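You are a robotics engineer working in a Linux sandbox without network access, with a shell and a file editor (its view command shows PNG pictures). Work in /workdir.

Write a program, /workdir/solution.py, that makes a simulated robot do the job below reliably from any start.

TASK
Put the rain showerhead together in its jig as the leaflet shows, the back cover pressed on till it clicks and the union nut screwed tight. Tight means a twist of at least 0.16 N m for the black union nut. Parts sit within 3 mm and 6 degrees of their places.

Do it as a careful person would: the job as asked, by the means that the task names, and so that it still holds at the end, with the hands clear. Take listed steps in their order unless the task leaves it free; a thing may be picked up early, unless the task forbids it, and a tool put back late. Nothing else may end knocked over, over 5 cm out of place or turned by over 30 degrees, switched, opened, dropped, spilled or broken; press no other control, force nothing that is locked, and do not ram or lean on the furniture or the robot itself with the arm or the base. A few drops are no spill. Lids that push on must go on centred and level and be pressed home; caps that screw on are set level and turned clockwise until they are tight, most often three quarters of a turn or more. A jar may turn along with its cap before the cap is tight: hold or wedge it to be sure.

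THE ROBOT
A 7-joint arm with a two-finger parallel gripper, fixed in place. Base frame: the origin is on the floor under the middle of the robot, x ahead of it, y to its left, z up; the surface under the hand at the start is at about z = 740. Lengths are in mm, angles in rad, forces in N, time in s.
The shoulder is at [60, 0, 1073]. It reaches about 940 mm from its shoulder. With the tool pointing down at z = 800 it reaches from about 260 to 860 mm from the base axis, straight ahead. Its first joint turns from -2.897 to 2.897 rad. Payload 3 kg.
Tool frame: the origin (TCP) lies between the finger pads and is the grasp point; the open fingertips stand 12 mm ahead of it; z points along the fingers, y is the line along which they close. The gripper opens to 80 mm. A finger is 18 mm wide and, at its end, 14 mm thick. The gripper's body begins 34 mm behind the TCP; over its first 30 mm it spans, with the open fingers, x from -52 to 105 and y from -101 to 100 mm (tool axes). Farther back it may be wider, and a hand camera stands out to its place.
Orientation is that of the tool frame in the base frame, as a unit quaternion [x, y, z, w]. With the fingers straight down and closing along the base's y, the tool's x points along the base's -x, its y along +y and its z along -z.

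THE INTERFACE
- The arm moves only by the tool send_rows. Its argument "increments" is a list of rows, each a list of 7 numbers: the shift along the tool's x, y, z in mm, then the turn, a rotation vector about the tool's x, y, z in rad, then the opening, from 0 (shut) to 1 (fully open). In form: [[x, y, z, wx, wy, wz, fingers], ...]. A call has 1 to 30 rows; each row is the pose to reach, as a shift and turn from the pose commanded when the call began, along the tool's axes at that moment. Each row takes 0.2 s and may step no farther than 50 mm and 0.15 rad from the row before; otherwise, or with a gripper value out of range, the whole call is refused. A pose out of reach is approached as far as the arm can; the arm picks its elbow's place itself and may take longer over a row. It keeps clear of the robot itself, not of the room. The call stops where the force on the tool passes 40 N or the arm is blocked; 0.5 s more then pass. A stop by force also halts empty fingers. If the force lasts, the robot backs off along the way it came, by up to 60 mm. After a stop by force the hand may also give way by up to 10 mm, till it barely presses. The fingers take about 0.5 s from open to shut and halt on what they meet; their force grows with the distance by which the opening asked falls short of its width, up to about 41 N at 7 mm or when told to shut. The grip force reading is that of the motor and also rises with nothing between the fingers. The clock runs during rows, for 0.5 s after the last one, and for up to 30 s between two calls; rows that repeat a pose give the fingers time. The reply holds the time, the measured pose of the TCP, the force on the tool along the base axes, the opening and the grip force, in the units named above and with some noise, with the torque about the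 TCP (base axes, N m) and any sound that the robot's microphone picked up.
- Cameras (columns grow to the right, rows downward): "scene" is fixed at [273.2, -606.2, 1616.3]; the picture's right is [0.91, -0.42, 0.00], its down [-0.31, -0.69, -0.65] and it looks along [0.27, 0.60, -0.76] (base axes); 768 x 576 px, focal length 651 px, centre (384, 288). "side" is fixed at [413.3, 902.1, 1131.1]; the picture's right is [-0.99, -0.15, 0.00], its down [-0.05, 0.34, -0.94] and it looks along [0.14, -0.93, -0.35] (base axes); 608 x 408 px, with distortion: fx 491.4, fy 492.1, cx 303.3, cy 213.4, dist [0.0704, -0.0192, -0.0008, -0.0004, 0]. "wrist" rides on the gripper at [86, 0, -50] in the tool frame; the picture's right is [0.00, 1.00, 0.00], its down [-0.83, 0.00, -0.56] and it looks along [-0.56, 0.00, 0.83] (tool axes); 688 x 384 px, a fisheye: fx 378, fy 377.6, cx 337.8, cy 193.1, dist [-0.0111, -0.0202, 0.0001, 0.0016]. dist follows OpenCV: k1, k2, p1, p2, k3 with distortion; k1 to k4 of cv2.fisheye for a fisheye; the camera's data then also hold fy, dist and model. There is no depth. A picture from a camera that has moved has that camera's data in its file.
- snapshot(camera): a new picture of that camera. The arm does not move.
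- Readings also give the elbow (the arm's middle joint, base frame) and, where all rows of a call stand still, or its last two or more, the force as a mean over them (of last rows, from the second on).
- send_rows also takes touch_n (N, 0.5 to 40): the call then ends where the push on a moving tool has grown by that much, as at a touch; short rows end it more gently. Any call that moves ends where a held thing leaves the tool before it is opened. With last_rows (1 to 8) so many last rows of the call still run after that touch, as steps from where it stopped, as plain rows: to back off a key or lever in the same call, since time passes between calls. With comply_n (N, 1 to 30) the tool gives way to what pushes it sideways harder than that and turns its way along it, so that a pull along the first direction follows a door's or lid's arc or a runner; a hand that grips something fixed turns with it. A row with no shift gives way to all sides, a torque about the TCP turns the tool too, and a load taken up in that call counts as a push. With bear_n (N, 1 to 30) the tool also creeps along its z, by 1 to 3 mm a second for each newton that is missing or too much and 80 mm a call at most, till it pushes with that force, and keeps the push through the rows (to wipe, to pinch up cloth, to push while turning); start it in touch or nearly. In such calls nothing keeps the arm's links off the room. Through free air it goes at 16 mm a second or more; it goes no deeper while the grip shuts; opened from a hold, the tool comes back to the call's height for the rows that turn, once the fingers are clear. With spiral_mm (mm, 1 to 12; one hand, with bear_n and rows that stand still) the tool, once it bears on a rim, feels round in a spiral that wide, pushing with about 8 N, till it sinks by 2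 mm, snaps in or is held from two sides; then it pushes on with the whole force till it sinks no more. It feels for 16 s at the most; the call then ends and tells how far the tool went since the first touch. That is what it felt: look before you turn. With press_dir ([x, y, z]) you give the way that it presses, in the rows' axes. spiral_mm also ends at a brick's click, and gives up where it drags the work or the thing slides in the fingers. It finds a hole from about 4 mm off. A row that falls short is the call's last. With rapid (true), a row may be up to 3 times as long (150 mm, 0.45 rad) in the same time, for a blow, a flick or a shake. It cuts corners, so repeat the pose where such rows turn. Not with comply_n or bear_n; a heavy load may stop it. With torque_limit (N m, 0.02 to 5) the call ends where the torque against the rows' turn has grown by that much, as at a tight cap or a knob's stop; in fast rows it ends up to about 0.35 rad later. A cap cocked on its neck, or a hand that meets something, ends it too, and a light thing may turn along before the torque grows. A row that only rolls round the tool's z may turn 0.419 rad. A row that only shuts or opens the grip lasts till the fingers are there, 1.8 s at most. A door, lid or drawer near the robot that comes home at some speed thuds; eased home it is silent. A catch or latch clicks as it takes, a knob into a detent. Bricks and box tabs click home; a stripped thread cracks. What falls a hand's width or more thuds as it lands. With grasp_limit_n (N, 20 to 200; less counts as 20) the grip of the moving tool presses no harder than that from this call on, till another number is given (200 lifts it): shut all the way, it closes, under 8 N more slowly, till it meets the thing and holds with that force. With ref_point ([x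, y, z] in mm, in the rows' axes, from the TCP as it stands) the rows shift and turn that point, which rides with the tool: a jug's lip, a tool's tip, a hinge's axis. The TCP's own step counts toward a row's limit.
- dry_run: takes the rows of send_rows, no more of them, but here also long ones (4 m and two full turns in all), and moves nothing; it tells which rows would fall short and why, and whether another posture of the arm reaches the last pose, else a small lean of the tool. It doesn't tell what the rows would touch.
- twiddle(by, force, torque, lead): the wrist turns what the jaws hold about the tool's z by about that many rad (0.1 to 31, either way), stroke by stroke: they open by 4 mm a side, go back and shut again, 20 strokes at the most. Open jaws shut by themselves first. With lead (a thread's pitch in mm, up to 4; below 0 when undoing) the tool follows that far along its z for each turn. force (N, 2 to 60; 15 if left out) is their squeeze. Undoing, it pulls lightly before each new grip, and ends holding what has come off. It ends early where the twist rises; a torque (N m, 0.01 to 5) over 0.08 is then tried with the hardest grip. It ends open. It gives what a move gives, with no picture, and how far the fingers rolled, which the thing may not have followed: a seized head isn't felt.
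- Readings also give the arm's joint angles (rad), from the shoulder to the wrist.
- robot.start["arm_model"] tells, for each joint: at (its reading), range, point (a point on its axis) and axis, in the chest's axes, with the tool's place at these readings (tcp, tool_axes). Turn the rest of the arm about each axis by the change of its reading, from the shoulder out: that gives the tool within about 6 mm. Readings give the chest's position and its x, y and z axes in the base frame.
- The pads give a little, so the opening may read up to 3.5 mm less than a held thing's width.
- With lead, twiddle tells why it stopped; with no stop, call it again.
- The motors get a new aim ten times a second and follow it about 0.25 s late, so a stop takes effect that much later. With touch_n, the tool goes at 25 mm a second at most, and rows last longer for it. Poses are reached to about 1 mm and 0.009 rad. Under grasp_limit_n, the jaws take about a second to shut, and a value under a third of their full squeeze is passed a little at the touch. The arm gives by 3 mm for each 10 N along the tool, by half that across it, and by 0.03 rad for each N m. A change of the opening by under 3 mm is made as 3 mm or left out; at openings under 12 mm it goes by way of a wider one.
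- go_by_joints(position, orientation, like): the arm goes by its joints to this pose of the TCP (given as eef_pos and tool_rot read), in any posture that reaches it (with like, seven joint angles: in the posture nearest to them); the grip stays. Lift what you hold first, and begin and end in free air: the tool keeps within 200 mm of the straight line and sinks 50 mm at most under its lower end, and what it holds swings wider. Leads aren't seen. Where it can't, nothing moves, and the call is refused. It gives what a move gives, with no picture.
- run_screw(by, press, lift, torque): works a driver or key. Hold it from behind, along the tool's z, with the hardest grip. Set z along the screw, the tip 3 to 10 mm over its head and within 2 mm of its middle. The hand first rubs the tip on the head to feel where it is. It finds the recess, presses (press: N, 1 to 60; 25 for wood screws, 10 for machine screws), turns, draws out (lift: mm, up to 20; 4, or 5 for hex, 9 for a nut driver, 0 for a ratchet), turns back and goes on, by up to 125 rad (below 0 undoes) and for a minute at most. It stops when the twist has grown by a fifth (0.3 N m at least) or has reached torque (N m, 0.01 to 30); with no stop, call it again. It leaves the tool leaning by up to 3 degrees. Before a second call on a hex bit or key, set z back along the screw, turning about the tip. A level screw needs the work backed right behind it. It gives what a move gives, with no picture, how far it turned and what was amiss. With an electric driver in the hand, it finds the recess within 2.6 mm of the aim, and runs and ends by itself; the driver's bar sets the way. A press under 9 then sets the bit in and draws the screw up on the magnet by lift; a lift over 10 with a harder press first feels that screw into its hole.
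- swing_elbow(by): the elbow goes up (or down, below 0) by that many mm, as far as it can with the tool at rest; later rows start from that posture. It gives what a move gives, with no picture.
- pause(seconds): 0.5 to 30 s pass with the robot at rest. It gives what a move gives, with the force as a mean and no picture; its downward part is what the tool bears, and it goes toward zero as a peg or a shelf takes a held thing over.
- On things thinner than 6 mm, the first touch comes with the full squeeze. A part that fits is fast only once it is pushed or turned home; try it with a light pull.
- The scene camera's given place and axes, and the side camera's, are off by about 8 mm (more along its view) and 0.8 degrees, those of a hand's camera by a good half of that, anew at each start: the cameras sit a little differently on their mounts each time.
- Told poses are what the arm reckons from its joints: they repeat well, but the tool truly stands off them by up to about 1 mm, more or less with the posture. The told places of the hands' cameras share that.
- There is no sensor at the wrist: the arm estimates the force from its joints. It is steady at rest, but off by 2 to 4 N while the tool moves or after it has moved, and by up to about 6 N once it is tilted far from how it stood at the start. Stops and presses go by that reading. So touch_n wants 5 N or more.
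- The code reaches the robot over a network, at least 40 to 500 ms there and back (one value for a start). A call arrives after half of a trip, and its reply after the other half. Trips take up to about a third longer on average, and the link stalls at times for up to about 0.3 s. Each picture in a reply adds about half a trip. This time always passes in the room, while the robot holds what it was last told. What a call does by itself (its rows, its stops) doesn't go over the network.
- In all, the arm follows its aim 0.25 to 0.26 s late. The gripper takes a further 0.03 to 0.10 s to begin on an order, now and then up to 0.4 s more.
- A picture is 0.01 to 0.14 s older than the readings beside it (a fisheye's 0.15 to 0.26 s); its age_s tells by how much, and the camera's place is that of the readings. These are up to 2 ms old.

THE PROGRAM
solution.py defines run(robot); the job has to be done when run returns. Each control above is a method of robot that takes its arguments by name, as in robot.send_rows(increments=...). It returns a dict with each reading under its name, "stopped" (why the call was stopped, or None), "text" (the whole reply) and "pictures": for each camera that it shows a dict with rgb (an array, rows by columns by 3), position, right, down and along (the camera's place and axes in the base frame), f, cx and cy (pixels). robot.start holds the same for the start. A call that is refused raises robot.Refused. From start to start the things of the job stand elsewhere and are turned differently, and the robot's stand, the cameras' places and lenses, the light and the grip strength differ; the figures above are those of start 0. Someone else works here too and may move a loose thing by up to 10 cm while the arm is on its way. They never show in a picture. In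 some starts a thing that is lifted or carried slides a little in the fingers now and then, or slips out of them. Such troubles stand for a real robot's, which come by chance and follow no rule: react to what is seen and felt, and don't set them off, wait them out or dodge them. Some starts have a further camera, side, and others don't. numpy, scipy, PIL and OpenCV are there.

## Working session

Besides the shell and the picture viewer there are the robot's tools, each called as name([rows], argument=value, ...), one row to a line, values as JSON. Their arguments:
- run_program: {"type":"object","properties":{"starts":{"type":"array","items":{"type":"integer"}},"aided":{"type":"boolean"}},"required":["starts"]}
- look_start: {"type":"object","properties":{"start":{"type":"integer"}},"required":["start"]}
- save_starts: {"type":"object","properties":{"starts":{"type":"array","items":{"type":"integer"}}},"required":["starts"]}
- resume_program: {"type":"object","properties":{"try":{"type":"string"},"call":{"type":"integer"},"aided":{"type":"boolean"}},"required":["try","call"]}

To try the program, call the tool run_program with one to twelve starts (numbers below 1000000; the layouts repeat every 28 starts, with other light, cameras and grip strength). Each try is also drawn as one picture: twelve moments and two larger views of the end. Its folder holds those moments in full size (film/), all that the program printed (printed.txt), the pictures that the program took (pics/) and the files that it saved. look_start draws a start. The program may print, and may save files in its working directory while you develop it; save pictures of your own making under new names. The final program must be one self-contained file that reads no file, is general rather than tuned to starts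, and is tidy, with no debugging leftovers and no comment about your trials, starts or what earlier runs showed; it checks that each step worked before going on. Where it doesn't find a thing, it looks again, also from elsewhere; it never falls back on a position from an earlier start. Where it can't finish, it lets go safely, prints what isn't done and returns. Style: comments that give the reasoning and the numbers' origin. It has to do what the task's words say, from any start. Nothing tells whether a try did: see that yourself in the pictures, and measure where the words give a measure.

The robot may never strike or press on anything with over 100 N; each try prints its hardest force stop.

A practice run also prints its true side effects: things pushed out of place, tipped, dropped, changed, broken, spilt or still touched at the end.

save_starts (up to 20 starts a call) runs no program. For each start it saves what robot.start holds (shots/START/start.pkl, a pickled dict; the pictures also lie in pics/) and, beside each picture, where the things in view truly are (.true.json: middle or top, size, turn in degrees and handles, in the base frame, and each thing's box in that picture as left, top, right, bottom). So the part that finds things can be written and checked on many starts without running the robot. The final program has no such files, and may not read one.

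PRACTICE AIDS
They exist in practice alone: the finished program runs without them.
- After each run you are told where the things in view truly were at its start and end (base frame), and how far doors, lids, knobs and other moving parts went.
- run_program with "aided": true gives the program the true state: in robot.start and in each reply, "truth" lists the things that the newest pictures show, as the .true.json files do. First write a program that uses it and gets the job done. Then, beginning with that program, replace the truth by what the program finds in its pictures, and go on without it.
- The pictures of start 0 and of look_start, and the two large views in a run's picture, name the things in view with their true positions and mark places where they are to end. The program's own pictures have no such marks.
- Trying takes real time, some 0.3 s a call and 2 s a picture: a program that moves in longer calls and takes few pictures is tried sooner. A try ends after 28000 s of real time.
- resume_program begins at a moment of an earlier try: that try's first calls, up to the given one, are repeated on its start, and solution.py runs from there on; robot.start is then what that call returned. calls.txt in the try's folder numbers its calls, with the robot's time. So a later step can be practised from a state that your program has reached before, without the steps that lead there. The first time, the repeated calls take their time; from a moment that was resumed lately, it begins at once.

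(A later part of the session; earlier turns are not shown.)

run_program(starts=[67,68,69,70,71,72,73,74,75,76], aided=false)

```text
start 67: the program ran to its end; ended at 627 s after 344 calls; force stops 0; side effects: none; picture: runs/056_start67/film.png
truly, at the start (base frame, mm): grey nozzle strip middle [641.0, 360.0, 747.0], turned 1.0 degrees; blue nozzle strip middle [670.0, 65.0, 747.0], turned 93.0 degrees; blue nozzle strip middle [462.0, -86.0, 747.0], turned 105.0 degrees; grey nozzle strip middle [769.0, 59.0, 747.0], turned 75.0 degrees; white water spreader middle [820.0, 193.0, 745.0], turned 98.0 degrees; green flow limiter middle [589.0, -293.0, 746.0], turned 159.0 degrees; red strainer washer middle [789.0, -253.0, 745.0], turned 85.0 degrees; chrome ball joint middle [489.0, -429.0, 762.0], turned 99.0 degrees; shower back cover middle [644.0, -437.0, 766.0], turned -170.0 degrees; black union nut middle [497.0, -331.0, 754.0], turned 166.0 degrees; shower face plate middle [643.0, -144.0, 764.0], turned -90.0 degrees
truly, at the end (base frame, mm): grey nozzle strip middle [580.0, -144.0, 761.0], turned 90.0 degrees; blue nozzle strip middle [667.0, -144.0, 761.0], turned 89.0 degrees; blue nozzle strip middle [619.0, -144.0, 761.0], turned -90.0 degrees; grey nozzle strip middle [706.0, -144.0, 761.0], turned 90.0 degrees; white water spreader middle [643.0, -144.0, 774.0], turned 89.0 degrees; green flow limiter middle [643.0, -144.0, 792.0], turned 98.0 degrees; red strainer washer middle [643.0, -144.0, 803.0], turned 99.0 degrees; chrome ball joint middle [643.0, -144.0, 830.0], turned 129.0 degrees; shower back cover middle [643.0, -144.0, 788.0], turned 180.0 degrees; black union nut middle [643.0, -144.0, 817.0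], turned -165.0 degrees; shower face plate middle [643.0, -144.0, 764.0], turned -90.0 degrees; showerhead leaflet middle [938.0, -108.0, 873.0], turned -88.0 degrees
The showerhead is together and its nut is tight.

start 68: the program ran to its end; ended at 728 s after 384 calls; force stops 0; side effects: none; picture: runs/056_start68/film.png
truly, at the start (base frame, mm): grey nozzle strip middle [539.0, 177.0, 747.0], turned -84.0 degrees; blue nozzle strip middle [734.0, 266.0, 747.0], turned -97.0 degrees; blue nozzle strip middle [634.0, 211.0, 747.0], turned -119.0 degrees; grey nozzle strip middle [430.0, 112.0, 747.0], turned 63.0 degrees; white water spreader middle [598.0, 328.0, 745.0], turned -89.0 degrees; green flow limiter middle [563.0, -296.0, 746.0], turned -42.0 degrees; red strainer washer middle [573.0, -374.0, 745.0], turned -9.0 degrees; chrome ball joint middle [809.0, -125.0, 762.0], turned 0.0 degrees; shower back cover middle [791.0, -303.0, 767.0], turned -87.0 degrees; black union nut middle [560.0, -225.0, 754.0], turned -45.0 degrees; shower face plate middle [643.0, -44.0, 764.0], turned -90.0 degrees
truly, at the end (base frame, mm): grey nozzle strip middle [706.0, -44.0, 761.0], turned -90.0 degrees; blue nozzle strip middle [619.0, -44.0, 761.0], turned -90.0 degrees; blue nozzle strip middle [667.0, -44.0, 761.0], turned -90.0 degrees; grey nozzle strip middle [580.0, -44.0, 761.0], turned 90.0 degrees; white water spreader middle [643.0, -44.0, 774.0], turned -90.0 degrees; green flow limiter middle [643.0, -44.0, 792.0], turned -27.0 degrees; red strainer washer middle [643.0, -44.0, 803.0], turned 22.0 degrees; chrome ball joint middle [643.0, -44.0, 830.0], turned 106.0 degrees; shower back cover middle [643.0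, -44.0, 788.0], turned -90.0 degrees; black union nut middle [643.0, -44.0, 817.0], turned -30.0 degrees; shower face plate middle [643.0, -44.0, 764.0], turned -90.0 degrees; showerhead leaflet middle [890.0, 124.0, 873.0], turned -89.0 degrees
Setback: the arm did not get through (stopped in row 4: the held thing left the tool; the commanded pose is now the measured one).
Setback: the arm did not get through (stopped in row 7: the held thing left the tool; the commanded pose is now the measured one).
The showerhead is together and its nut is tight.

start 69: the program ran to its end; ended at 607 s after 340 calls; force stops 0; side effects: none; picture: runs/056_start69/film.png
truly, at the start (base frame, mm): grey nozzle strip middle [794.0, 106.0, 747.0], turned -87.0 degrees; blue nozzle strip middle [567.0, 330.0, 747.0], turned -149.0 degrees; blue nozzle strip middle [613.0, 167.0, 747.0], turned -110.0 degrees; grey nozzle strip middle [728.0, 197.0, 747.0], turned -78.0 degrees; white water spreader middle [434.0, 74.0, 745.0], turned 173.0 degrees; green flow limiter middle [505.0, -196.0, 746.0], turned -4.0 degrees; red strainer washer middle [792.0, -76.0, 745.0], turned 156.0 degrees; chrome ball joint middle [442.0, -293.0, 762.0], turned -6.0 degrees; shower back cover middle [701.0, -304.0, 766.0], turned 85.0 degrees; black union nut middle [462.0, -412.0, 754.0], turned 149.0 degrees
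truly, at the end (base frame, mm): grey nozzle strip middle [580.0, -44.0, 761.0], turned 90.0 degrees; blue nozzle strip middle [667.0, -44.0, 761.0], turned -90.0 degrees; blue nozzle strip middle [619.0, -44.0, 761.0], turned -90.0 degrees; grey nozzle strip middle [706.0, -44.0, 761.0], turned -90.0 degrees; white water spreader middle [643.0, -44.0, 774.0], turned 90.0 degrees; green flow limiter middle [643.0, -44.0, 792.0], turned 5.0 degrees; red strainer washer middle [643.0, -44.0, 803.0], turned 151.0 degrees; chrome ball joint middle [643.0, -44.0, 830.0], turned 21.0 degrees; shower back cover middle [643.0, -44.0, 788.0], turned 90.0 degrees; black union nut middle [643.0, -44.0, 817.0], turned 179.0 degrees; shower face plate middle [643.0, -44.0, 764.0], turned -90.0 degrees; showerhead leaflet middle [944.0, -73.0, 873.0], turned -91.0 degrees
The showerhead is together and its nut is tight.

start 70: the program ran to its end; ended at 733 s after 358 calls; force stops 0; side effects: none; picture: runs/056_start70/film.png
truly, at the start (base frame, mm): grey nozzle strip middle [525.0, 85.0, 747.0], turned -63.0 degrees; blue nozzle strip middle [771.0, 127.0, 747.0], turned 74.0 degrees; blue nozzle strip middle [425.0, -102.0, 747.0], turned -79.0 degrees; grey nozzle strip middle [649.0, 93.0, 747.0], turned -99.0 degrees; white water spreader middle [574.0, 283.0, 745.0], turned 43.0 degrees; green flow limiter middle [526.0, -353.0, 746.0], turned 69.0 degrees; red strainer washer middle [490.0, -151.0, 745.0], turned -86.0 degrees; chrome ball joint middle [416.0, -310.0, 762.0], turned -39.0 degrees; shower back cover middle [707.0, -378.0, 766.0], turned -83.0 degrees; black union nut middle [552.0, -496.0, 754.0], turned 10.0 degrees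; shower face plate middle [643.0, -144.0, 764.0], turned -90.0 degrees
truly, at the end (base frame, mm): grey nozzle strip middle [580.0, -144.0, 761.0], turned -90.0 degrees; blue nozzle strip middle [619.0, -143.0, 761.0], turned 90.0 degrees; blue nozzle strip middle [667.0, -144.0, 761.0], turned 90.0 degrees; grey nozzle strip middle [706.0, -144.0, 761.0], turned -90.0 degrees; white water spreader middle [643.0, -144.0, 774.0], turned -90.0 degrees; green flow limiter middle [643.0, -144.0, 792.0], turned 96.0 degrees; red strainer washer middle [643.0, -143.0, 803.0], turned -73.0 degrees; chrome ball joint middle [643.0, -144.0, 830.0], turned -9.0 degrees; shower back cover middle [643.0, -144.0, 788.0], turned -90.0 degrees; black union nut middle [643.0, -144.0, 817.0], turned 35.0 degrees; shower face plate middle [643.0, -144.0, 764.0], turned -90.0 degrees; showerhead leaflet middle [936.0, -134.0, 873.0], turned -95.0 degrees
Setback: the arm did not get through (stopped in row 5: the held thing left the tool; the commanded pose is now the measured one).
The showerhead is together and its nut is tight.

start 71: the program ran to its end; ended at 691 s after 355 calls; force stops 0; side effects: none; picture: runs/056_start71/film.png
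truly, at the start (base frame, mm): grey nozzle strip middle [200.0, 569.0, 747.0], turned -125.0 degrees; blue nozzle strip middle [356.0, 555.0, 747.0], turned -130.0 degrees; blue nozzle strip middle [448.0, 700.0, 747.0], turned 132.0 degrees; grey nozzle strip middle [347.0, 331.0, 747.0], turned -77.0 degrees; white water spreader middle [188.0, 720.0, 745.0], turned -88.0 degrees; green flow limiter middle [617.0, 348.0, 746.0], turned 145.0 degrees; red strainer washer middle [464.0, 345.0, 745.0], turned 118.0 degrees; chrome ball joint middle [750.0, 145.0, 762.0], turned -109.0 degrees; shower back cover middle [839.0, 384.0, 766.0], turned -70.0 degrees; black union nut middle [529.0, 80.0, 754.0], turned 50.0 degrees; shower face plate middle [521.0, 459.0, 764.0], turned -45.0 degrees
truly, at the end (base frame, mm): grey nozzle strip middle [566.0, 503.0, 761.0], turned -45.0 degrees; blue nozzle strip middle [539.0, 476.0, 761.0], turned -45.0 degrees; blue nozzle strip middle [504.0, 442.0, 761.0], turned 135.0 degrees; grey nozzle strip middle [476.0, 415.0, 761.0], turned -45.0 degrees; white water spreader middle [521.0, 459.0, 774.0], turned 135.0 degrees; green flow limiter middle [521.0, 458.0, 792.0], turned 84.0 degrees; red strainer washer middle [521.0, 459.0, 803.0], turned 129.0 degrees; chrome ball joint middle [521.0, 459.0, 830.0], turned -80.0 degrees; shower back cover middle [521.0, 459.0, 788.0], turned -45.0 degrees; black union nut middle [521.0, 459.0, 817.0], turned 80.0 degrees; shower face plate middle [521.0, 459.0, 764.0], turned -45.0 degrees; showerhead leaflet middle [646.0, 756.0, 873.0], turned -40.0 degrees
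The showerhead is together and its nut is tight.

start 72: the program ran to its end; ended at 702 s after 367 calls; force stops 0; side effects: none; picture: runs/056_start72/film.png
truly, at the start (base frame, mm): grey nozzle strip middle [597.0, 270.0, 747.0], turned 109.0 degrees; blue nozzle strip middle [772.0, -126.0, 747.0], turned -93.0 degrees; blue nozzle strip middle [415.0, 73.0, 747.0], turned 96.0 degrees; grey nozzle strip middle [656.0, 95.0, 747.0], turned 96.0 degrees; white water spreader middle [760.0, 68.0, 745.0], turned -174.0 degrees; green flow limiter middle [417.0, -408.0, 746.0], turned -162.0 degrees; red strainer washer middle [761.0, -265.0, 745.0], turned 165.0 degrees; chrome ball joint middle [574.0, -590.0, 762.0], turned -163.0 degrees; shower back cover middle [785.0, -414.0, 766.0], turned -111.0 degrees; black union nut middle [464.0, -522.0, 754.0], turned -40.0 degrees
truly, at the end (base frame, mm): grey nozzle strip middle [580.0, -144.0, 761.0], turned 90.0 degrees; blue nozzle strip middle [619.0, -144.0, 761.0], turned 90.0 degrees; blue nozzle strip middle [667.0, -144.0, 761.0], turned 90.0 degrees; grey nozzle strip middle [706.0, -144.0, 761.0], turned 90.0 degrees; white water spreader middle [643.0, -144.0, 774.0], turned 90.0 degrees; green flow limiter middle [644.0, -144.0, 792.0], turned -133.0 degrees; red strainer washer middle [643.0, -144.0, 803.0], turned -155.0 degrees; chrome ball joint middle [643.0, -144.0, 830.0], turned -121.0 degrees; shower back cover middle [643.0, -144.0, 788.0], turned -90.0 degrees; black union nut middle [643.0, -144.0, 817.0], turned 3.0 degrees; shower face plate middle [643.0, -144.0, 764.0], turned -90.0 degrees; showerhead leaflet middle [930.0, 7.0, 873.0], turned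 -91.0 degrees
The showerhead is together and its nut is tight.

start 73: the program ran to its end; ended at 661 s after 351 calls; force stops 0; side effects: none; picture: runs/056_start73/film.png
truly, at the start (base frame, mm): grey nozzle strip middle [799.0, 224.0, 747.0], turned -109.0 degrees; blue nozzle strip middle [666.0, 352.0, 747.0], turned 86.0 degrees; blue nozzle strip middle [584.0, 312.0, 747.0], turned -88.0 degrees; grey nozzle strip middle [424.0, 116.0, 747.0], turned 158.0 degrees; white water spreader middle [683.0, 552.0, 745.0], turned -74.0 degrees; green flow limiter middle [491.0, 226.0, 746.0], turned -45.0 degrees; red strainer washer middle [471.0, -144.0, 745.0], turned 165.0 degrees; chrome ball joint middle [427.0, 36.0, 762.0], turned 155.0 degrees; shower back cover middle [844.0, -173.0, 766.0], turned 87.0 degrees; black union nut middle [675.0, -246.0, 754.0], turned -153.0 degrees; shower face plate middle [643.0, 106.0, 764.0], turned -90.0 degrees
truly, at the end (base frame, mm): grey nozzle strip middle [580.0, 106.0, 761.0], turned -90.0 degrees; blue nozzle strip middle [619.0, 106.0, 761.0], turned 90.0 degrees; blue nozzle strip middle [667.0, 106.0, 761.0], turned -90.0 degrees; grey nozzle strip middle [706.0, 106.0, 761.0], turned -90.0 degrees; white water spreader middle [643.0, 107.0, 774.0], turned -91.0 degrees; green flow limiter middle [643.0, 106.0, 792.0], turned -30.0 degrees; red strainer washer middle [643.0, 106.0, 803.0], turned -166.0 degrees; chrome ball joint middle [643.0, 106.0, 830.0], turned -169.0 degrees; shower back cover middle [643.0, 106.0, 788.0], turned 90.0 degrees; black union nut middle [643.0, 106.0, 817.0], turned -123.0 degrees; shower face plate middle [643.0, 106.0, 764.0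], turned -90.0 degrees; showerhead leaflet middle [956.0, 192.0, 873.0], turned -92.0 degrees
Setback: the arm did not get through (stopped in row 5: the held thing left the tool; the commanded pose is now the measured one).
The showerhead is together and its nut is tight.

start 74: the program ran to its end; ended at 662 s after 365 calls; force stops 0; side effects: none; picture: runs/056_start74/film.png
truly, at the start (base frame, mm): grey nozzle strip middle [424.0, 69.0, 747.0], turned 105.0 degrees; blue nozzle strip middle [661.0, 153.0, 747.0], turned -90.0 degrees; blue nozzle strip middle [525.0, 136.0, 747.0], turned -84.0 degrees; grey nozzle strip middle [754.0, 137.0, 747.0], turned -109.0 degrees; white water spreader middle [594.0, 329.0, 745.0], turned -77.0 degrees; green flow limiter middle [784.0, 12.0, 746.0], turned -131.0 degrees; red strainer washer middle [477.0, -364.0, 745.0], turned 164.0 degrees; chrome ball joint middle [593.0, -497.0, 762.0], turned -23.0 degrees; shower back cover middle [810.0, -392.0, 766.0], turned 53.0 degrees; black union nut middle [472.0, -211.0, 754.0], turned -35.0 degrees; shower face plate middle [643.0, -94.0, 764.0], turned -90.0 degrees
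truly, at the end (base frame, mm): grey nozzle strip middle [706.0, -94.0, 761.0], turned 90.0 degrees; blue nozzle strip middle [667.0, -94.0, 761.0], turned -90.0 degrees; blue nozzle strip middle [619.0, -93.0, 761.0], turned -90.0 degrees; grey nozzle strip middle [580.0, -93.0, 761.0], turned -90.0 degrees; white water spreader middle [643.0, -94.0, 774.0], turned -90.0 degrees; green flow limiter middle [643.0, -93.0, 792.0], turned -133.0 degrees; red strainer washer middle [643.0, -93.0, 803.0], turned -169.0 degrees; chrome ball joint middle [643.0, -93.0, 830.0], turned 3.0 degrees; shower back cover middle [643.0, -94.0, 788.0], turned 90.0 degrees; black union nut middle [643.0, -94.0, 817.0], turned -23.0 degrees; shower face plate middle [643.0, -94.0, 764.0], turned -90.0 degrees; showerhead leaflet middle [922.0, 18.0, 873.0], turned -91.0 degrees
Setback: the arm did not get through (stopped in row 10: the held thing left the tool; the commanded pose is now the measured one).
The showerhead is together and its nut is tight.

start 75: the program ran to its end; ended at 613 s after 337 calls; force stops 0; side effects: none; picture: runs/056_start75/film.png
truly, at the start (base frame, mm): grey nozzle strip middle [293.0, 403.0, 747.0], turned 158.0 degrees; blue nozzle strip middle [198.0, 571.0, 747.0], turned -30.0 degrees; blue nozzle strip middle [277.0, 626.0, 747.0], turned -35.0 degrees; grey nozzle strip middle [409.0, 756.0, 747.0], turned -41.0 degrees; white water spreader middle [283.0, 712.0, 745.0], turned -133.0 degrees; green flow limiter middle [740.0, 211.0, 746.0], turned 178.0 degrees; red strainer washer middle [683.0, 227.0, 745.0], turned 42.0 degrees; chrome ball joint middle [646.0, 532.0, 762.0], turned -130.0 degrees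; shower back cover middle [719.0, 381.0, 767.0], turned -45.0 degrees; black union nut middle [664.0, 127.0, 754.0], turned 119.0 degrees
truly, at the end (base frame, mm): grey nozzle strip middle [530.0, 539.0, 761.0], turned 135.0 degrees; blue nozzle strip middle [469.0, 477.0, 761.0], turned -45.0 degrees; blue nozzle strip middle [503.0, 511.0, 761.0], turned -45.0 degrees; grey nozzle strip middle [442.0, 450.0, 761.0], turned -45.0 degrees; white water spreader middle [486.0, 494.0, 774.0], turned 135.0 degrees; green flow limiter middle [486.0, 494.0, 792.0], turned -152.0 degrees; red strainer washer middle [486.0, 495.0, 803.0], turned 75.0 degrees; chrome ball joint middle [486.0, 494.0, 830.0], turned -116.0 degrees; shower back cover middle [486.0, 494.0, 788.0], turned -45.0 degrees; black union nut middle [486.0, 494.0, 817.0], turned 163.0 degrees; shower face plate middle [486.0, 494.0, 764.0], turned -45.0 degrees; showerhead leaflet middle [623.0, 757.0, 873.0], turned -49.0 degrees
The showerhead is together and its nut is tight.

start 76: the program ran to its end; ended at 684 s after 378 calls; force stops 0; side effects: none; picture: runs/056_start76/film.png
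truly, at the start (base frame, mm): grey nozzle strip middle [436.0, 143.0, 747.0], turned 75.0 degrees; blue nozzle strip middle [586.0, 480.0, 747.0], turned -111.0 degrees; blue nozzle strip middle [355.0, 335.0, 747.0], turned -100.0 degrees; grey nozzle strip middle [715.0, 418.0, 747.0], turned 115.0 degrees; white water spreader middle [503.0, 653.0, 745.0], turned -174.0 degrees; green flow limiter middle [421.0, 323.0, 746.0], turned -55.0 degrees; red strainer washer middle [599.0, -2.0, 745.0], turned -93.0 degrees; chrome ball joint middle [664.0, 25.0, 762.0], turned -54.0 degrees; shower back cover middle [857.0, -88.0, 766.0], turned 133.0 degrees; black union nut middle [639.0, -154.0, 754.0], turned 43.0 degrees
truly, at the end (base frame, mm): grey nozzle strip middle [706.0, 206.0, 761.0], turned 90.0 degrees; blue nozzle strip middle [619.0, 206.0, 761.0], turned -90.0 degrees; blue nozzle strip middle [667.0, 206.0, 761.0], turned -90.0 degrees; grey nozzle strip middle [580.0, 207.0, 761.0], turned 90.0 degrees; white water spreader middle [643.0, 206.0, 774.0], turned 90.0 degrees; green flow limiter middle [643.0, 207.0, 792.0], turned -71.0 degrees; red strainer washer middle [643.0, 206.0, 803.0], turned -73.0 degrees; chrome ball joint middle [643.0, 206.0, 830.0], turned -39.0 degrees; shower back cover middle [643.0, 206.0, 788.0], turned 180.0 degrees; black union nut middle [643.0, 206.0, 817.0], turned 73.0 degrees; shower face plate middle [643.0, 206.0, 764.0], turned -90.0 degrees; showerhead leaflet middle [918.0, 305.0, 873.0], turned -91.0 degrees
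The showerhead is together and its nut is tight.
```

```bash
cd /workdir; cmp solution.py dev/final_056.py && echo same-as-final; for s in 67 76; do cmp solution.py runs/056_start$s/solution.py && echo same-as-run-$s; done; grep -n -E "open\(|pickle|truth|\.save|imwrite|np\.load" solution.py; ls runs/056_start68 runs/056_start68/film; head -5 runs/056_start68/calls.txt; tail -12 runs/056_start68/calls.txt
```

```text
same-as-final
same-as-run-67
same-as-run-76
runs/056_start68:
calls.txt
film
film.png
pics
printed.txt
solution.py

runs/056_start68/film:
00_0s.png
01_25s.png
02_52s.png
03_114s.png
04_150s.png
05_192s.png
06_241s.png
07_299s.png
08_369s.png
09_486s.png
10_600s.png
11_728s.png
1 1.4 s send_rows
2 1.6 s snapshot
3 6.4 s send_rows
4 6.5 s snapshot
5 10.4 s send_rows
373 711.1 s send_rows
374 712.5 s send_rows
375 713.6 s send_rows
376 715.5 s send_rows
377 716.9 s send_rows
378 718.5 s send_rows
379 720.1 s send_rows
380 721.2 s send_rows
381 722.9 s send_rows
382 725.5 s send_rows
383 726.6 s send_rows
384 728.0 s send_rows
```

View /workdir/runs/056_start68/film.png

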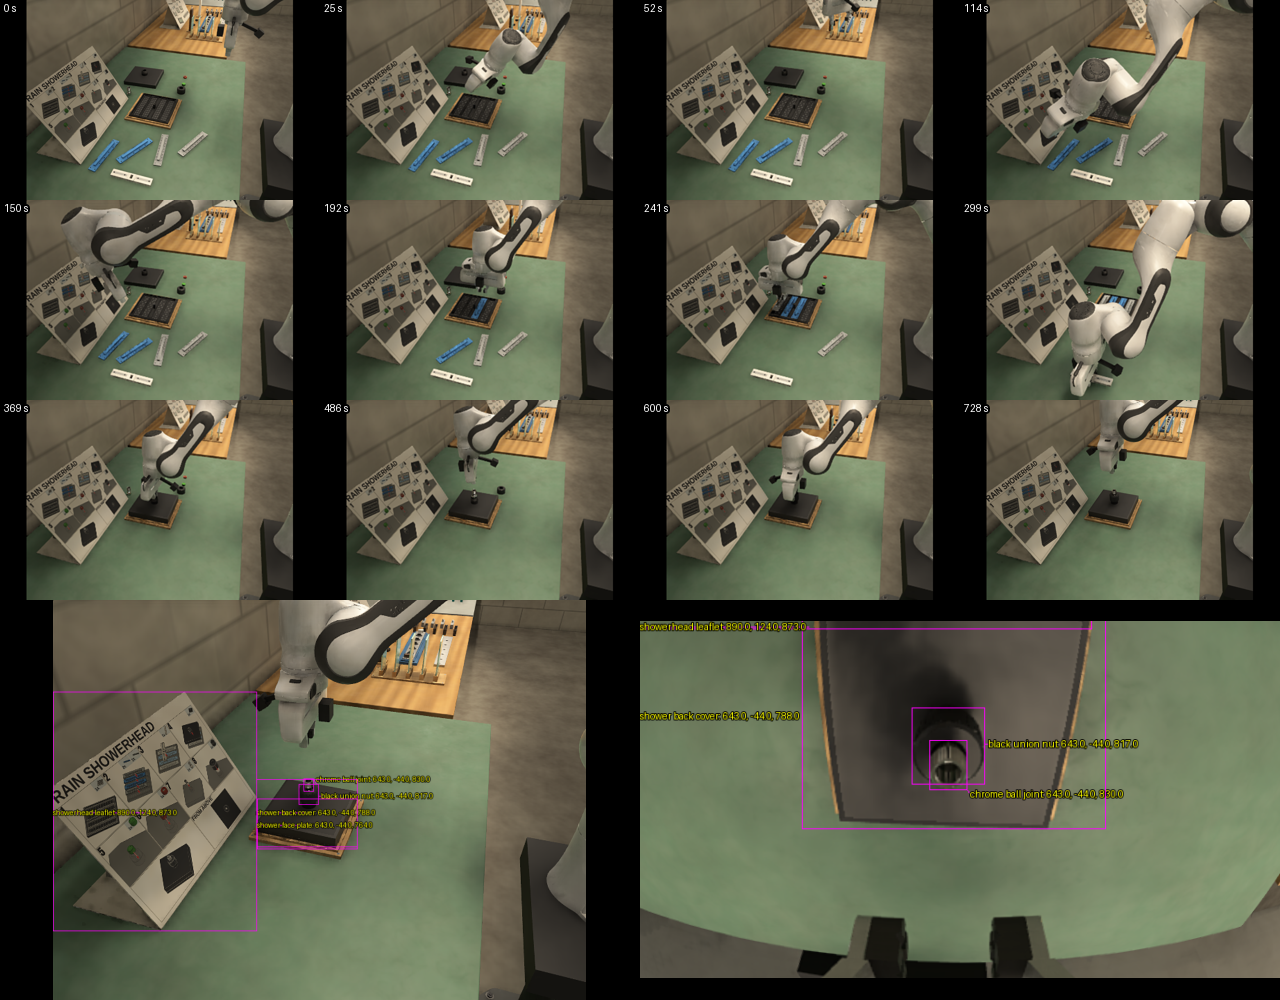

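```bash
cd /workdir && python - <<'E'
from PIL import Image, ImageDraw
M=Image.new('RGB',(4*400,3*400))
for i,s in enumerate(range(67,77)):
    im=Image.open(f'runs/056_start{s}/film.png').convert('RGB')
    t=im.crop((0,600,640,1000)).crop((120,0,520,400))
    ImageDraw.Draw(t).text((4,4),str(s),fill='white')
    M.paste(t,((i%4)*400,(i//4)*400))
M.save('dev/ends_056.png')
E
for s in $(seq 67 76); do echo "$s: $(grep -c Setback runs/056_start$s/printed.txt) setbacks"; done
```

```text
67: 0 setbacks
68: 2 setbacks
69: 0 setbacks
70: 1 setbacks
71: 0 setbacks
72: 0 setbacks
73: 1 setbacks
74: 1 setbacks
75: 0 setbacks
76: 0 setbacks
```

View /workdir/dev/ends_056.png

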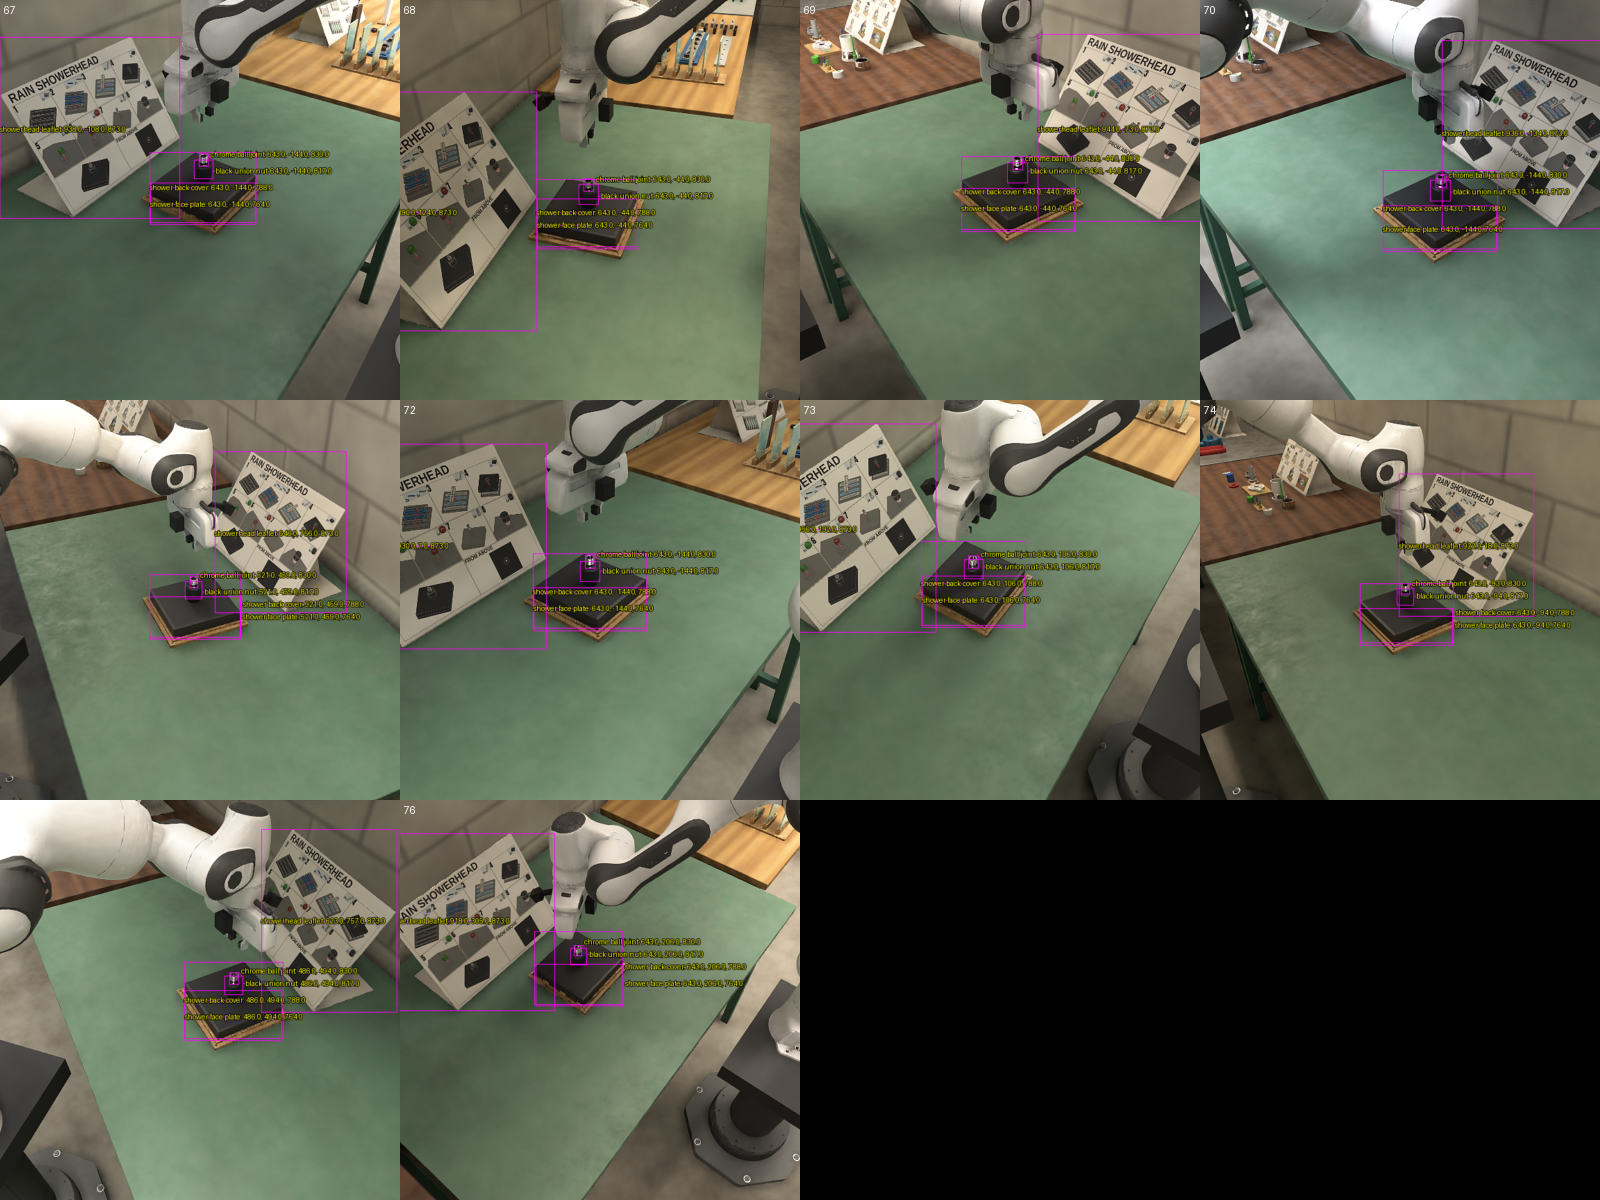

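run_program(starts=[77,78,79,80,81,82,83,84,85], aided=false)

```text
start 77: the program ran to its end; ended at 722 s after 357 calls; force stops 0; side effects: none; picture: runs/057_start77/film.png
truly, at the start (base frame, mm): grey nozzle strip middle [414.0, 36.0, 747.0], turned 107.0 degrees; blue nozzle strip middle [779.0, -1.0, 747.0], turned 92.0 degrees; blue nozzle strip middle [593.0, 114.0, 747.0], turned -67.0 degrees; grey nozzle strip middle [690.0, 144.0, 747.0], turned -108.0 degrees; white water spreader middle [523.0, 317.0, 745.0], turned 178.0 degrees; green flow limiter middle [521.0, -385.0, 746.0], turned -168.0 degrees; red strainer washer middle [494.0, -309.0, 745.0], turned -148.0 degrees; chrome ball joint middle [461.0, -123.0, 762.0], turned 27.0 degrees; shower back cover middle [839.0, -408.0, 766.0], turned -86.0 degrees; black union nut middle [562.0, -282.0, 754.0], turned -14.0 degrees
truly, at the end (base frame, mm): grey nozzle strip middle [706.0, -94.0, 761.0], turned 90.0 degrees; blue nozzle strip middle [619.0, -94.0, 761.0], turned 90.0 degrees; blue nozzle strip middle [667.0, -94.0, 761.0], turned -90.0 degrees; grey nozzle strip middle [580.0, -94.0, 761.0], turned -90.0 degrees; white water spreader middle [643.0, -94.0, 774.0], turned 89.0 degrees; green flow limiter middle [643.0, -94.0, 792.0], turned -133.0 degrees; red strainer washer middle [643.0, -94.0, 803.0], turned -115.0 degrees; chrome ball joint middle [643.0, -94.0, 830.0], turned 28.0 degrees; shower back cover middle [643.0, -94.0, 788.0], turned -90.0 degrees; black union nut middle [643.0, -94.0, 817.0], turned 1.0 degrees; shower face plate middle [643.0, -94.0, 764.0], turned -90.0 degrees; showerhead leaflet middle [923.0, 7.0,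 873.0], turned -87.0 degrees
The showerhead is together and its nut is tight.

start 78: the program ran to its end; ended at 683 s after 363 calls; force stops 0; side effects: none; picture: runs/057_start78/film.png
truly, at the start (base frame, mm): grey nozzle strip middle [277.0, 575.0, 747.0], turned -48.0 degrees; blue nozzle strip middle [361.0, 631.0, 747.0], turned -45.0 degrees; blue nozzle strip middle [220.0, 481.0, 747.0], turned 172.0 degrees; grey nozzle strip middle [420.0, 717.0, 747.0], turned 113.0 degrees; white water spreader middle [283.0, 642.0, 745.0], turned 43.0 degrees; green flow limiter middle [732.0, 130.0, 746.0], turned -99.0 degrees; red strainer washer middle [395.0, 410.0, 745.0], turned -137.0 degrees; chrome ball joint middle [539.0, 275.0, 762.0], turned 18.0 degrees; shower back cover middle [836.0, 280.0, 766.0], turned -146.0 degrees; black union nut middle [678.0, 385.0, 754.0], turned -89.0 degrees
truly, at the end (base frame, mm): grey nozzle strip middle [566.0, 503.0, 761.0], turned -45.0 degrees; blue nozzle strip middle [538.0, 476.0, 761.0], turned -45.0 degrees; blue nozzle strip middle [504.0, 442.0, 761.0], turned 135.0 degrees; grey nozzle strip middle [476.0, 414.0, 761.0], turned 135.0 degrees; white water spreader middle [521.0, 459.0, 774.0], turned -45.0 degrees; green flow limiter middle [521.0, 459.0, 792.0], turned -67.0 degrees; red strainer washer middle [521.0, 459.0, 803.0], turned -121.0 degrees; chrome ball joint middle [521.0, 459.0, 830.0], turned 35.0 degrees; shower back cover middle [521.0, 459.0, 788.0], turned -135.0 degrees; black union nut middle [521.0, 459.0, 817.0], turned -105.0 degrees; shower face plate middle [521.0, 459.0, 764.0], turned -45.0 degrees; showerhead leaflet middle [698.0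, 721.0, 873.0], turned -50.0 degrees
The showerhead is together and its nut is tight.

start 79: the program ran to its end; ended at 278 s after 134 calls; force stops 0; side effects: none; picture: runs/057_start79/film.png
truly, at the start (base frame, mm): grey nozzle strip middle [261.0, 458.0, 747.0], turned -42.0 degrees; blue nozzle strip middle [405.0, 648.0, 747.0], turned -64.0 degrees; blue nozzle strip middle [298.0, 575.0, 747.0], turned -43.0 degrees; grey nozzle strip middle [281.0, 838.0, 747.0], turned 12.0 degrees; white water spreader middle [162.0, 646.0, 745.0], turned -31.0 degrees; green flow limiter middle [788.0, 138.0, 746.0], turned 61.0 degrees; red strainer washer middle [391.0, 380.0, 745.0], turned 47.0 degrees; chrome ball joint middle [658.0, 239.0, 762.0], turned -103.0 degrees; shower back cover middle [845.0, 321.0, 766.0], turned 95.0 degrees; black union nut middle [659.0, 50.0, 754.0], turned -95.0 degrees; shower face plate middle [521.0, 459.0, 764.0], turned -45.0 degrees
truly, at the end (base frame, mm): grey nozzle strip middle [566.0, 504.0, 761.0], turned -45.0 degrees; blue nozzle strip middle [504.0, 442.0, 761.0], turned -45.0 degrees; blue nozzle strip middle [538.0, 476.0, 761.0], turned -45.0 degrees; grey nozzle strip middle [477.0, 415.0, 761.0], turned 135.0 degrees; white water spreader middle [521.0, 459.0, 774.0], turned -45.0 degrees; green flow limiter middle [788.0, 138.0, 746.0], turned 61.0 degrees; red strainer washer middle [391.0, 380.0, 745.0], turned 47.0 degrees; chrome ball joint middle [658.0, 239.0, 762.0], turned -103.0 degrees; shower back cover middle [933.0, 285.0, 767.0], turned 95.0 degrees; black union nut middle [659.0, 50.0, 754.0], turned -95.0 degrees
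Stopping: the back cover is out of reach.
Not done: back cover in place, flow limiter in place, strainer washer in place, ball joint in place, union nut in place, back cover clicked, union nut tight.

start 80: the program ran to its end; ended at 820 s after 370 calls; force stops 0; side effects: none; picture: runs/057_start80/film.png
truly, at the start (base frame, mm): grey nozzle strip middle [628.0, 389.0, 747.0], turned 3.0 degrees; blue nozzle strip middle [586.0, 131.0, 747.0], turned 17.0 degrees; blue nozzle strip middle [449.0, -55.0, 747.0], turned 71.0 degrees; grey nozzle strip middle [727.0, 156.0, 747.0], turned -99.0 degrees; white water spreader middle [417.0, 200.0, 745.0], turned -125.0 degrees; green flow limiter middle [582.0, 37.0, 746.0], turned -108.0 degrees; red strainer washer middle [648.0, -490.0, 745.0], turned 161.0 degrees; chrome ball joint middle [770.0, -150.0, 762.0], turned -134.0 degrees; shower back cover middle [818.0, -389.0, 766.0], turned 10.0 degrees; black union nut middle [487.0, -494.0, 754.0], turned -13.0 degrees
truly, at the end (base frame, mm): grey nozzle strip middle [580.0, -93.0, 761.0], turned 90.0 degrees; blue nozzle strip middle [619.0, -94.0, 761.0], turned 90.0 degrees; blue nozzle strip middle [667.0, -94.0, 761.0], turned 90.0 degrees; grey nozzle strip middle [706.0, -94.0, 761.0], turned -90.0 degrees; white water spreader middle [643.0, -94.0, 774.0], turned -91.0 degrees; red strainer washer middle [643.0, -93.0, 803.0], turned -178.0 degrees; chrome ball joint middle [643.0, -94.0, 830.0], turned -135.0 degrees; shower back cover middle [643.0, -94.0, 788.0], turned 0.0 degrees; black union nut middle [643.0, -94.0, 817.0], turned 30.0 degrees; shower face plate middle [643.0, -94.0, 764.0], turned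 -90.0 degrees; showerhead leaflet middle [928.0, 41.0, 873.0], turned -95.0 degrees
Setback: the arm did not get through (stopped in row 9: the held thing left the tool; the commanded pose is now the measured one).
The showerhead is together and its nut is tight.

start 81: the program ran to its end; ended at 643 s after 347 calls; force stops 0; side effects: none; picture: runs/057_start81/film.png
truly, at the start (base frame, mm): grey nozzle strip middle [460.0, -310.0, 747.0], turned -137.0 degrees; blue nozzle strip middle [526.0, -404.0, 747.0], turned -77.0 degrees; blue nozzle strip middle [304.0, -282.0, 747.0], turned 107.0 degrees; grey nozzle strip middle [626.0, -507.0, 747.0], turned -130.0 degrees; white water spreader middle [725.0, -323.0, 745.0], turned -67.0 degrees; green flow limiter middle [82.0, -734.0, 746.0], turned 167.0 degrees; red strainer washer middle [218.0, -483.0, 745.0], turned -163.0 degrees; chrome ball joint middle [309.0, -402.0, 762.0], turned -23.0 degrees; shower back cover middle [259.0, -782.0, 766.0], turned -176.0 degrees; black union nut middle [156.0, -589.0, 754.0], turned 1.0 degrees; shower face plate middle [388.0, -521.0, 764.0], turned -135.0 degrees
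truly, at the end (base frame, mm): grey nozzle strip middle [432.0, -566.0, 761.0], turned -135.0 degrees; blue nozzle strip middle [405.0, -538.0, 761.0], turned 45.0 degrees; blue nozzle strip middle [371.0, -504.0, 761.0], turned -135.0 degrees; grey nozzle strip middle [344.0, -477.0, 761.0], turned 45.0 degrees; white water spreader middle [388.0, -521.0, 774.0], turned -135.0 degrees; green flow limiter middle [388.0, -521.0, 792.0], turned -169.0 degrees; red strainer washer middle [389.0, -521.0, 803.0], turned -145.0 degrees; chrome ball joint middle [388.0, -521.0, 830.0], turned -23.0 degrees; shower back cover middle [388.0, -521.0, 788.0], turned -135.0 degrees; black union nut middle [388.0, -521.0, 817.0], turned 16.0 degrees; shower face plate middle [388.0, -521.0, 764.0], turned -135.0 degrees; showerhead leaflet middle [660.0, -674.0, 873.0], turned -137.0 degrees
The showerhead is together and its nut is tight.

start 82: the program ran to its end; ended at 636 s after 352 calls; force stops 0; side effects: none; picture: runs/057_start82/film.png
truly, at the start (base frame, mm): grey nozzle strip middle [617.0, 348.0, 747.0], turned -95.0 degrees; blue nozzle strip middle [809.0, 427.0, 747.0], turned -82.0 degrees; blue nozzle strip middle [677.0, 470.0, 747.0], turned 172.0 degrees; grey nozzle strip middle [759.0, 241.0, 747.0], turned 104.0 degrees; white water spreader middle [441.0, 247.0, 745.0], turned -143.0 degrees; green flow limiter middle [470.0, 73.0, 746.0], turned -158.0 degrees; red strainer washer middle [577.0, -397.0, 745.0], turned 81.0 degrees; chrome ball joint middle [564.0, -152.0, 762.0], turned -144.0 degrees; shower back cover middle [765.0, -305.0, 766.0], turned 118.0 degrees; black union nut middle [461.0, -67.0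, 754.0], turned -79.0 degrees; shower face plate middle [643.0, 56.0, 764.0], turned -90.0 degrees
truly, at the end (base frame, mm): grey nozzle strip middle [706.0, 55.0, 761.0], turned -90.0 degrees; blue nozzle strip middle [619.0, 56.0, 761.0], turned -90.0 degrees; blue nozzle strip middle [667.0, 56.0, 761.0], turned -90.0 degrees; grey nozzle strip middle [580.0, 56.0, 761.0], turned 90.0 degrees; white water spreader middle [643.0, 56.0, 774.0], turned 90.0 degrees; green flow limiter middle [643.0, 56.0, 792.0], turned -159.0 degrees; red strainer washer middle [643.0, 56.0, 803.0], turned 126.0 degrees; chrome ball joint middle [643.0, 56.0, 830.0], turned -133.0 degrees; shower back cover middle [643.0, 56.0, 788.0], turned 90.0 degrees; black union nut middle [643.0, 56.0, 817.0], turned -64.0 degrees; shower face plate middle [643.0, 56.0, 764.0], turned -90.0 degrees; showerhead leaflet middle [963.0, 65.0, 873.0], turned -90.0 degrees
The showerhead is together and its nut is tight.

start 83: the program ran to its end; ended at 658 s after 332 calls; force stops 0; side effects: none; picture: runs/057_start83/film.png
truly, at the start (base frame, mm): grey nozzle strip middle [456.0, -81.0, 747.0], turned 53.0 degrees; blue nozzle strip middle [726.0, 264.0, 747.0], turned -39.0 degrees; blue nozzle strip middle [586.0, 127.0, 747.0], turned -87.0 degrees; grey nozzle strip middle [713.0, 96.0, 747.0], turned -3.0 degrees; white water spreader middle [434.0, 142.0, 745.0], turned -2.0 degrees; green flow limiter middle [596.0, -233.0, 746.0], turned -176.0 degrees; red strainer washer middle [619.0, -334.0, 745.0], turned -104.0 degrees; chrome ball joint middle [652.0, -277.0, 762.0], turned -59.0 degrees; shower back cover middle [834.0, -381.0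, 766.0], turned -61.0 degrees; black union nut middle [494.0, -333.0, 754.0], turned 124.0 degrees; shower face plate middle [643.0, -94.0, 764.0], turned -90.0 degrees
truly, at the end (base frame, mm): grey nozzle strip middle [706.0, -94.0, 761.0], turned 90.0 degrees; blue nozzle strip middle [619.0, -94.0, 761.0], turned 90.0 degrees; blue nozzle strip middle [667.0, -94.0, 761.0], turned -90.0 degrees; grey nozzle strip middle [580.0, -94.0, 761.0], turned 90.0 degrees; white water spreader middle [643.0, -94.0, 774.0], turned -91.0 degrees; green flow limiter middle [643.0, -94.0, 792.0], turned 108.0 degrees; red strainer washer middle [643.0, -94.0, 803.0], turned -94.0 degrees; chrome ball joint middle [643.0, -94.0, 830.0], turned -44.0 degrees; shower back cover middle [643.0, -94.0, 788.0], turned 0.0 degrees; black union nut middle [643.0, -94.0, 817.0], turned 153.0 degrees; shower face plate middle [643.0, -94.0, 764.0], turned -90.0 degrees; showerhead leaflet middle [938.0, -5.0, 873.0], turned -88.0 degrees
The showerhead is together and its nut is tight.

start 84: the program ran to its end; ended at 685 s after 345 calls; force stops 0; side effects: none; picture: runs/057_start84/film.png
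truly, at the start (base frame, mm): grey nozzle strip middle [481.0, 259.0, 747.0], turned 135.0 degrees; blue nozzle strip middle [610.0, 227.0, 747.0], turned -98.0 degrees; blue nozzle strip middle [485.0, 82.0, 747.0], turned -116.0 degrees; grey nozzle strip middle [711.0, 229.0, 747.0], turned 105.0 degrees; white water spreader middle [499.0, 400.0, 745.0], turned 99.0 degrees; green flow limiter middle [417.0, -190.0, 746.0], turned 107.0 degrees; red strainer washer middle [698.0, -163.0, 745.0], turned 150.0 degrees; chrome ball joint middle [472.0, -70.0, 762.0], turned -150.0 degrees; shower back cover middle [624.0, -354.0, 766.0], turned -97.0 degrees; black union nut middle [637.0, -145.0, 754.0], turned 134.0 degrees; shower face plate middle [643.0, 6.0, 764.0], turned -90.0 degrees
truly, at the end (base frame, mm): grey nozzle strip middle [706.0, 6.0, 761.0], turned 90.0 degrees; blue nozzle strip middle [619.0, 6.0, 761.0], turned -90.0 degrees; blue nozzle strip middle [667.0, 6.0, 761.0], turned -90.0 degrees; grey nozzle strip middle [580.0, 7.0, 761.0], turned 90.0 degrees; white water spreader middle [643.0, 6.0, 774.0], turned 90.0 degrees; green flow limiter middle [643.0, 6.0, 792.0], turned 137.0 degrees; red strainer washer middle [643.0, 6.0, 803.0], turned 96.0 degrees; chrome ball joint middle [643.0, 6.0, 830.0], turned -135.0 degrees; shower back cover middle [643.0, 6.0, 788.0], turned -90.0 degrees; black union nut middle [643.0, 6.0, 817.0], turned 103.0 degrees; shower face plate middle [643.0, 6.0, 764.0], turned -90.0 degrees; showerhead leaflet middle [945.0, 130.0, 873.0], turned -89.0 degrees
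The showerhead is together and its nut is tight.

start 85: the program ran to its end; ended at 661 s after 358 calls; force stops 0; side effects: none; picture: runs/057_start85/film.png
truly, at the start (base frame, mm): grey nozzle strip middle [470.0, 409.0, 747.0], turned 67.0 degrees; blue nozzle strip middle [653.0, 433.0, 747.0], turned -92.0 degrees; blue nozzle strip middle [572.0, 418.0, 747.0], turned -97.0 degrees; grey nozzle strip middle [731.0, 403.0, 747.0], turned 80.0 degrees; white water spreader middle [630.0, 592.0, 745.0], turned 59.0 degrees; green flow limiter middle [652.0, 15.0, 746.0], turned 162.0 degrees; red strainer washer middle [588.0, 39.0, 745.0], turned -140.0 degrees; chrome ball joint middle [578.0, -14.0, 762.0], turned 90.0 degrees; shower back cover middle [850.0, -47.0, 766.0], turned -78.0 degrees; black union nut middle [470.0, 198.0, 754.0], turned -174.0 degrees
truly, at the end (base frame, mm): grey nozzle strip middle [706.0, 206.0, 761.0], turned 90.0 degrees; blue nozzle strip middle [619.0, 206.0, 761.0], turned -90.0 degrees; blue nozzle strip middle [667.0, 206.0, 761.0], turned -90.0 degrees; grey nozzle strip middle [580.0, 206.0, 761.0], turned 90.0 degrees; white water spreader middle [643.0, 206.0, 774.0], turned 90.0 degrees; green flow limiter middle [643.0, 206.0, 792.0], turned 158.0 degrees; red strainer washer middle [643.0, 206.0, 803.0], turned -160.0 degrees; chrome ball joint middle [643.0, 206.0, 830.0], turned 115.0 degrees; shower back cover middle [643.0, 206.0, 788.0], turned -90.0 degrees; black union nut middle [643.0, 206.0, 817.0], turned -180.0 degrees; shower face plate middle [643.0, 206.0, 764.0], turned -90.0 degrees; showerhead leaflet middle [903.0, 351.0, 873.0], turned -92.0 degrees
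The showerhead is together and its nut is tight.
```

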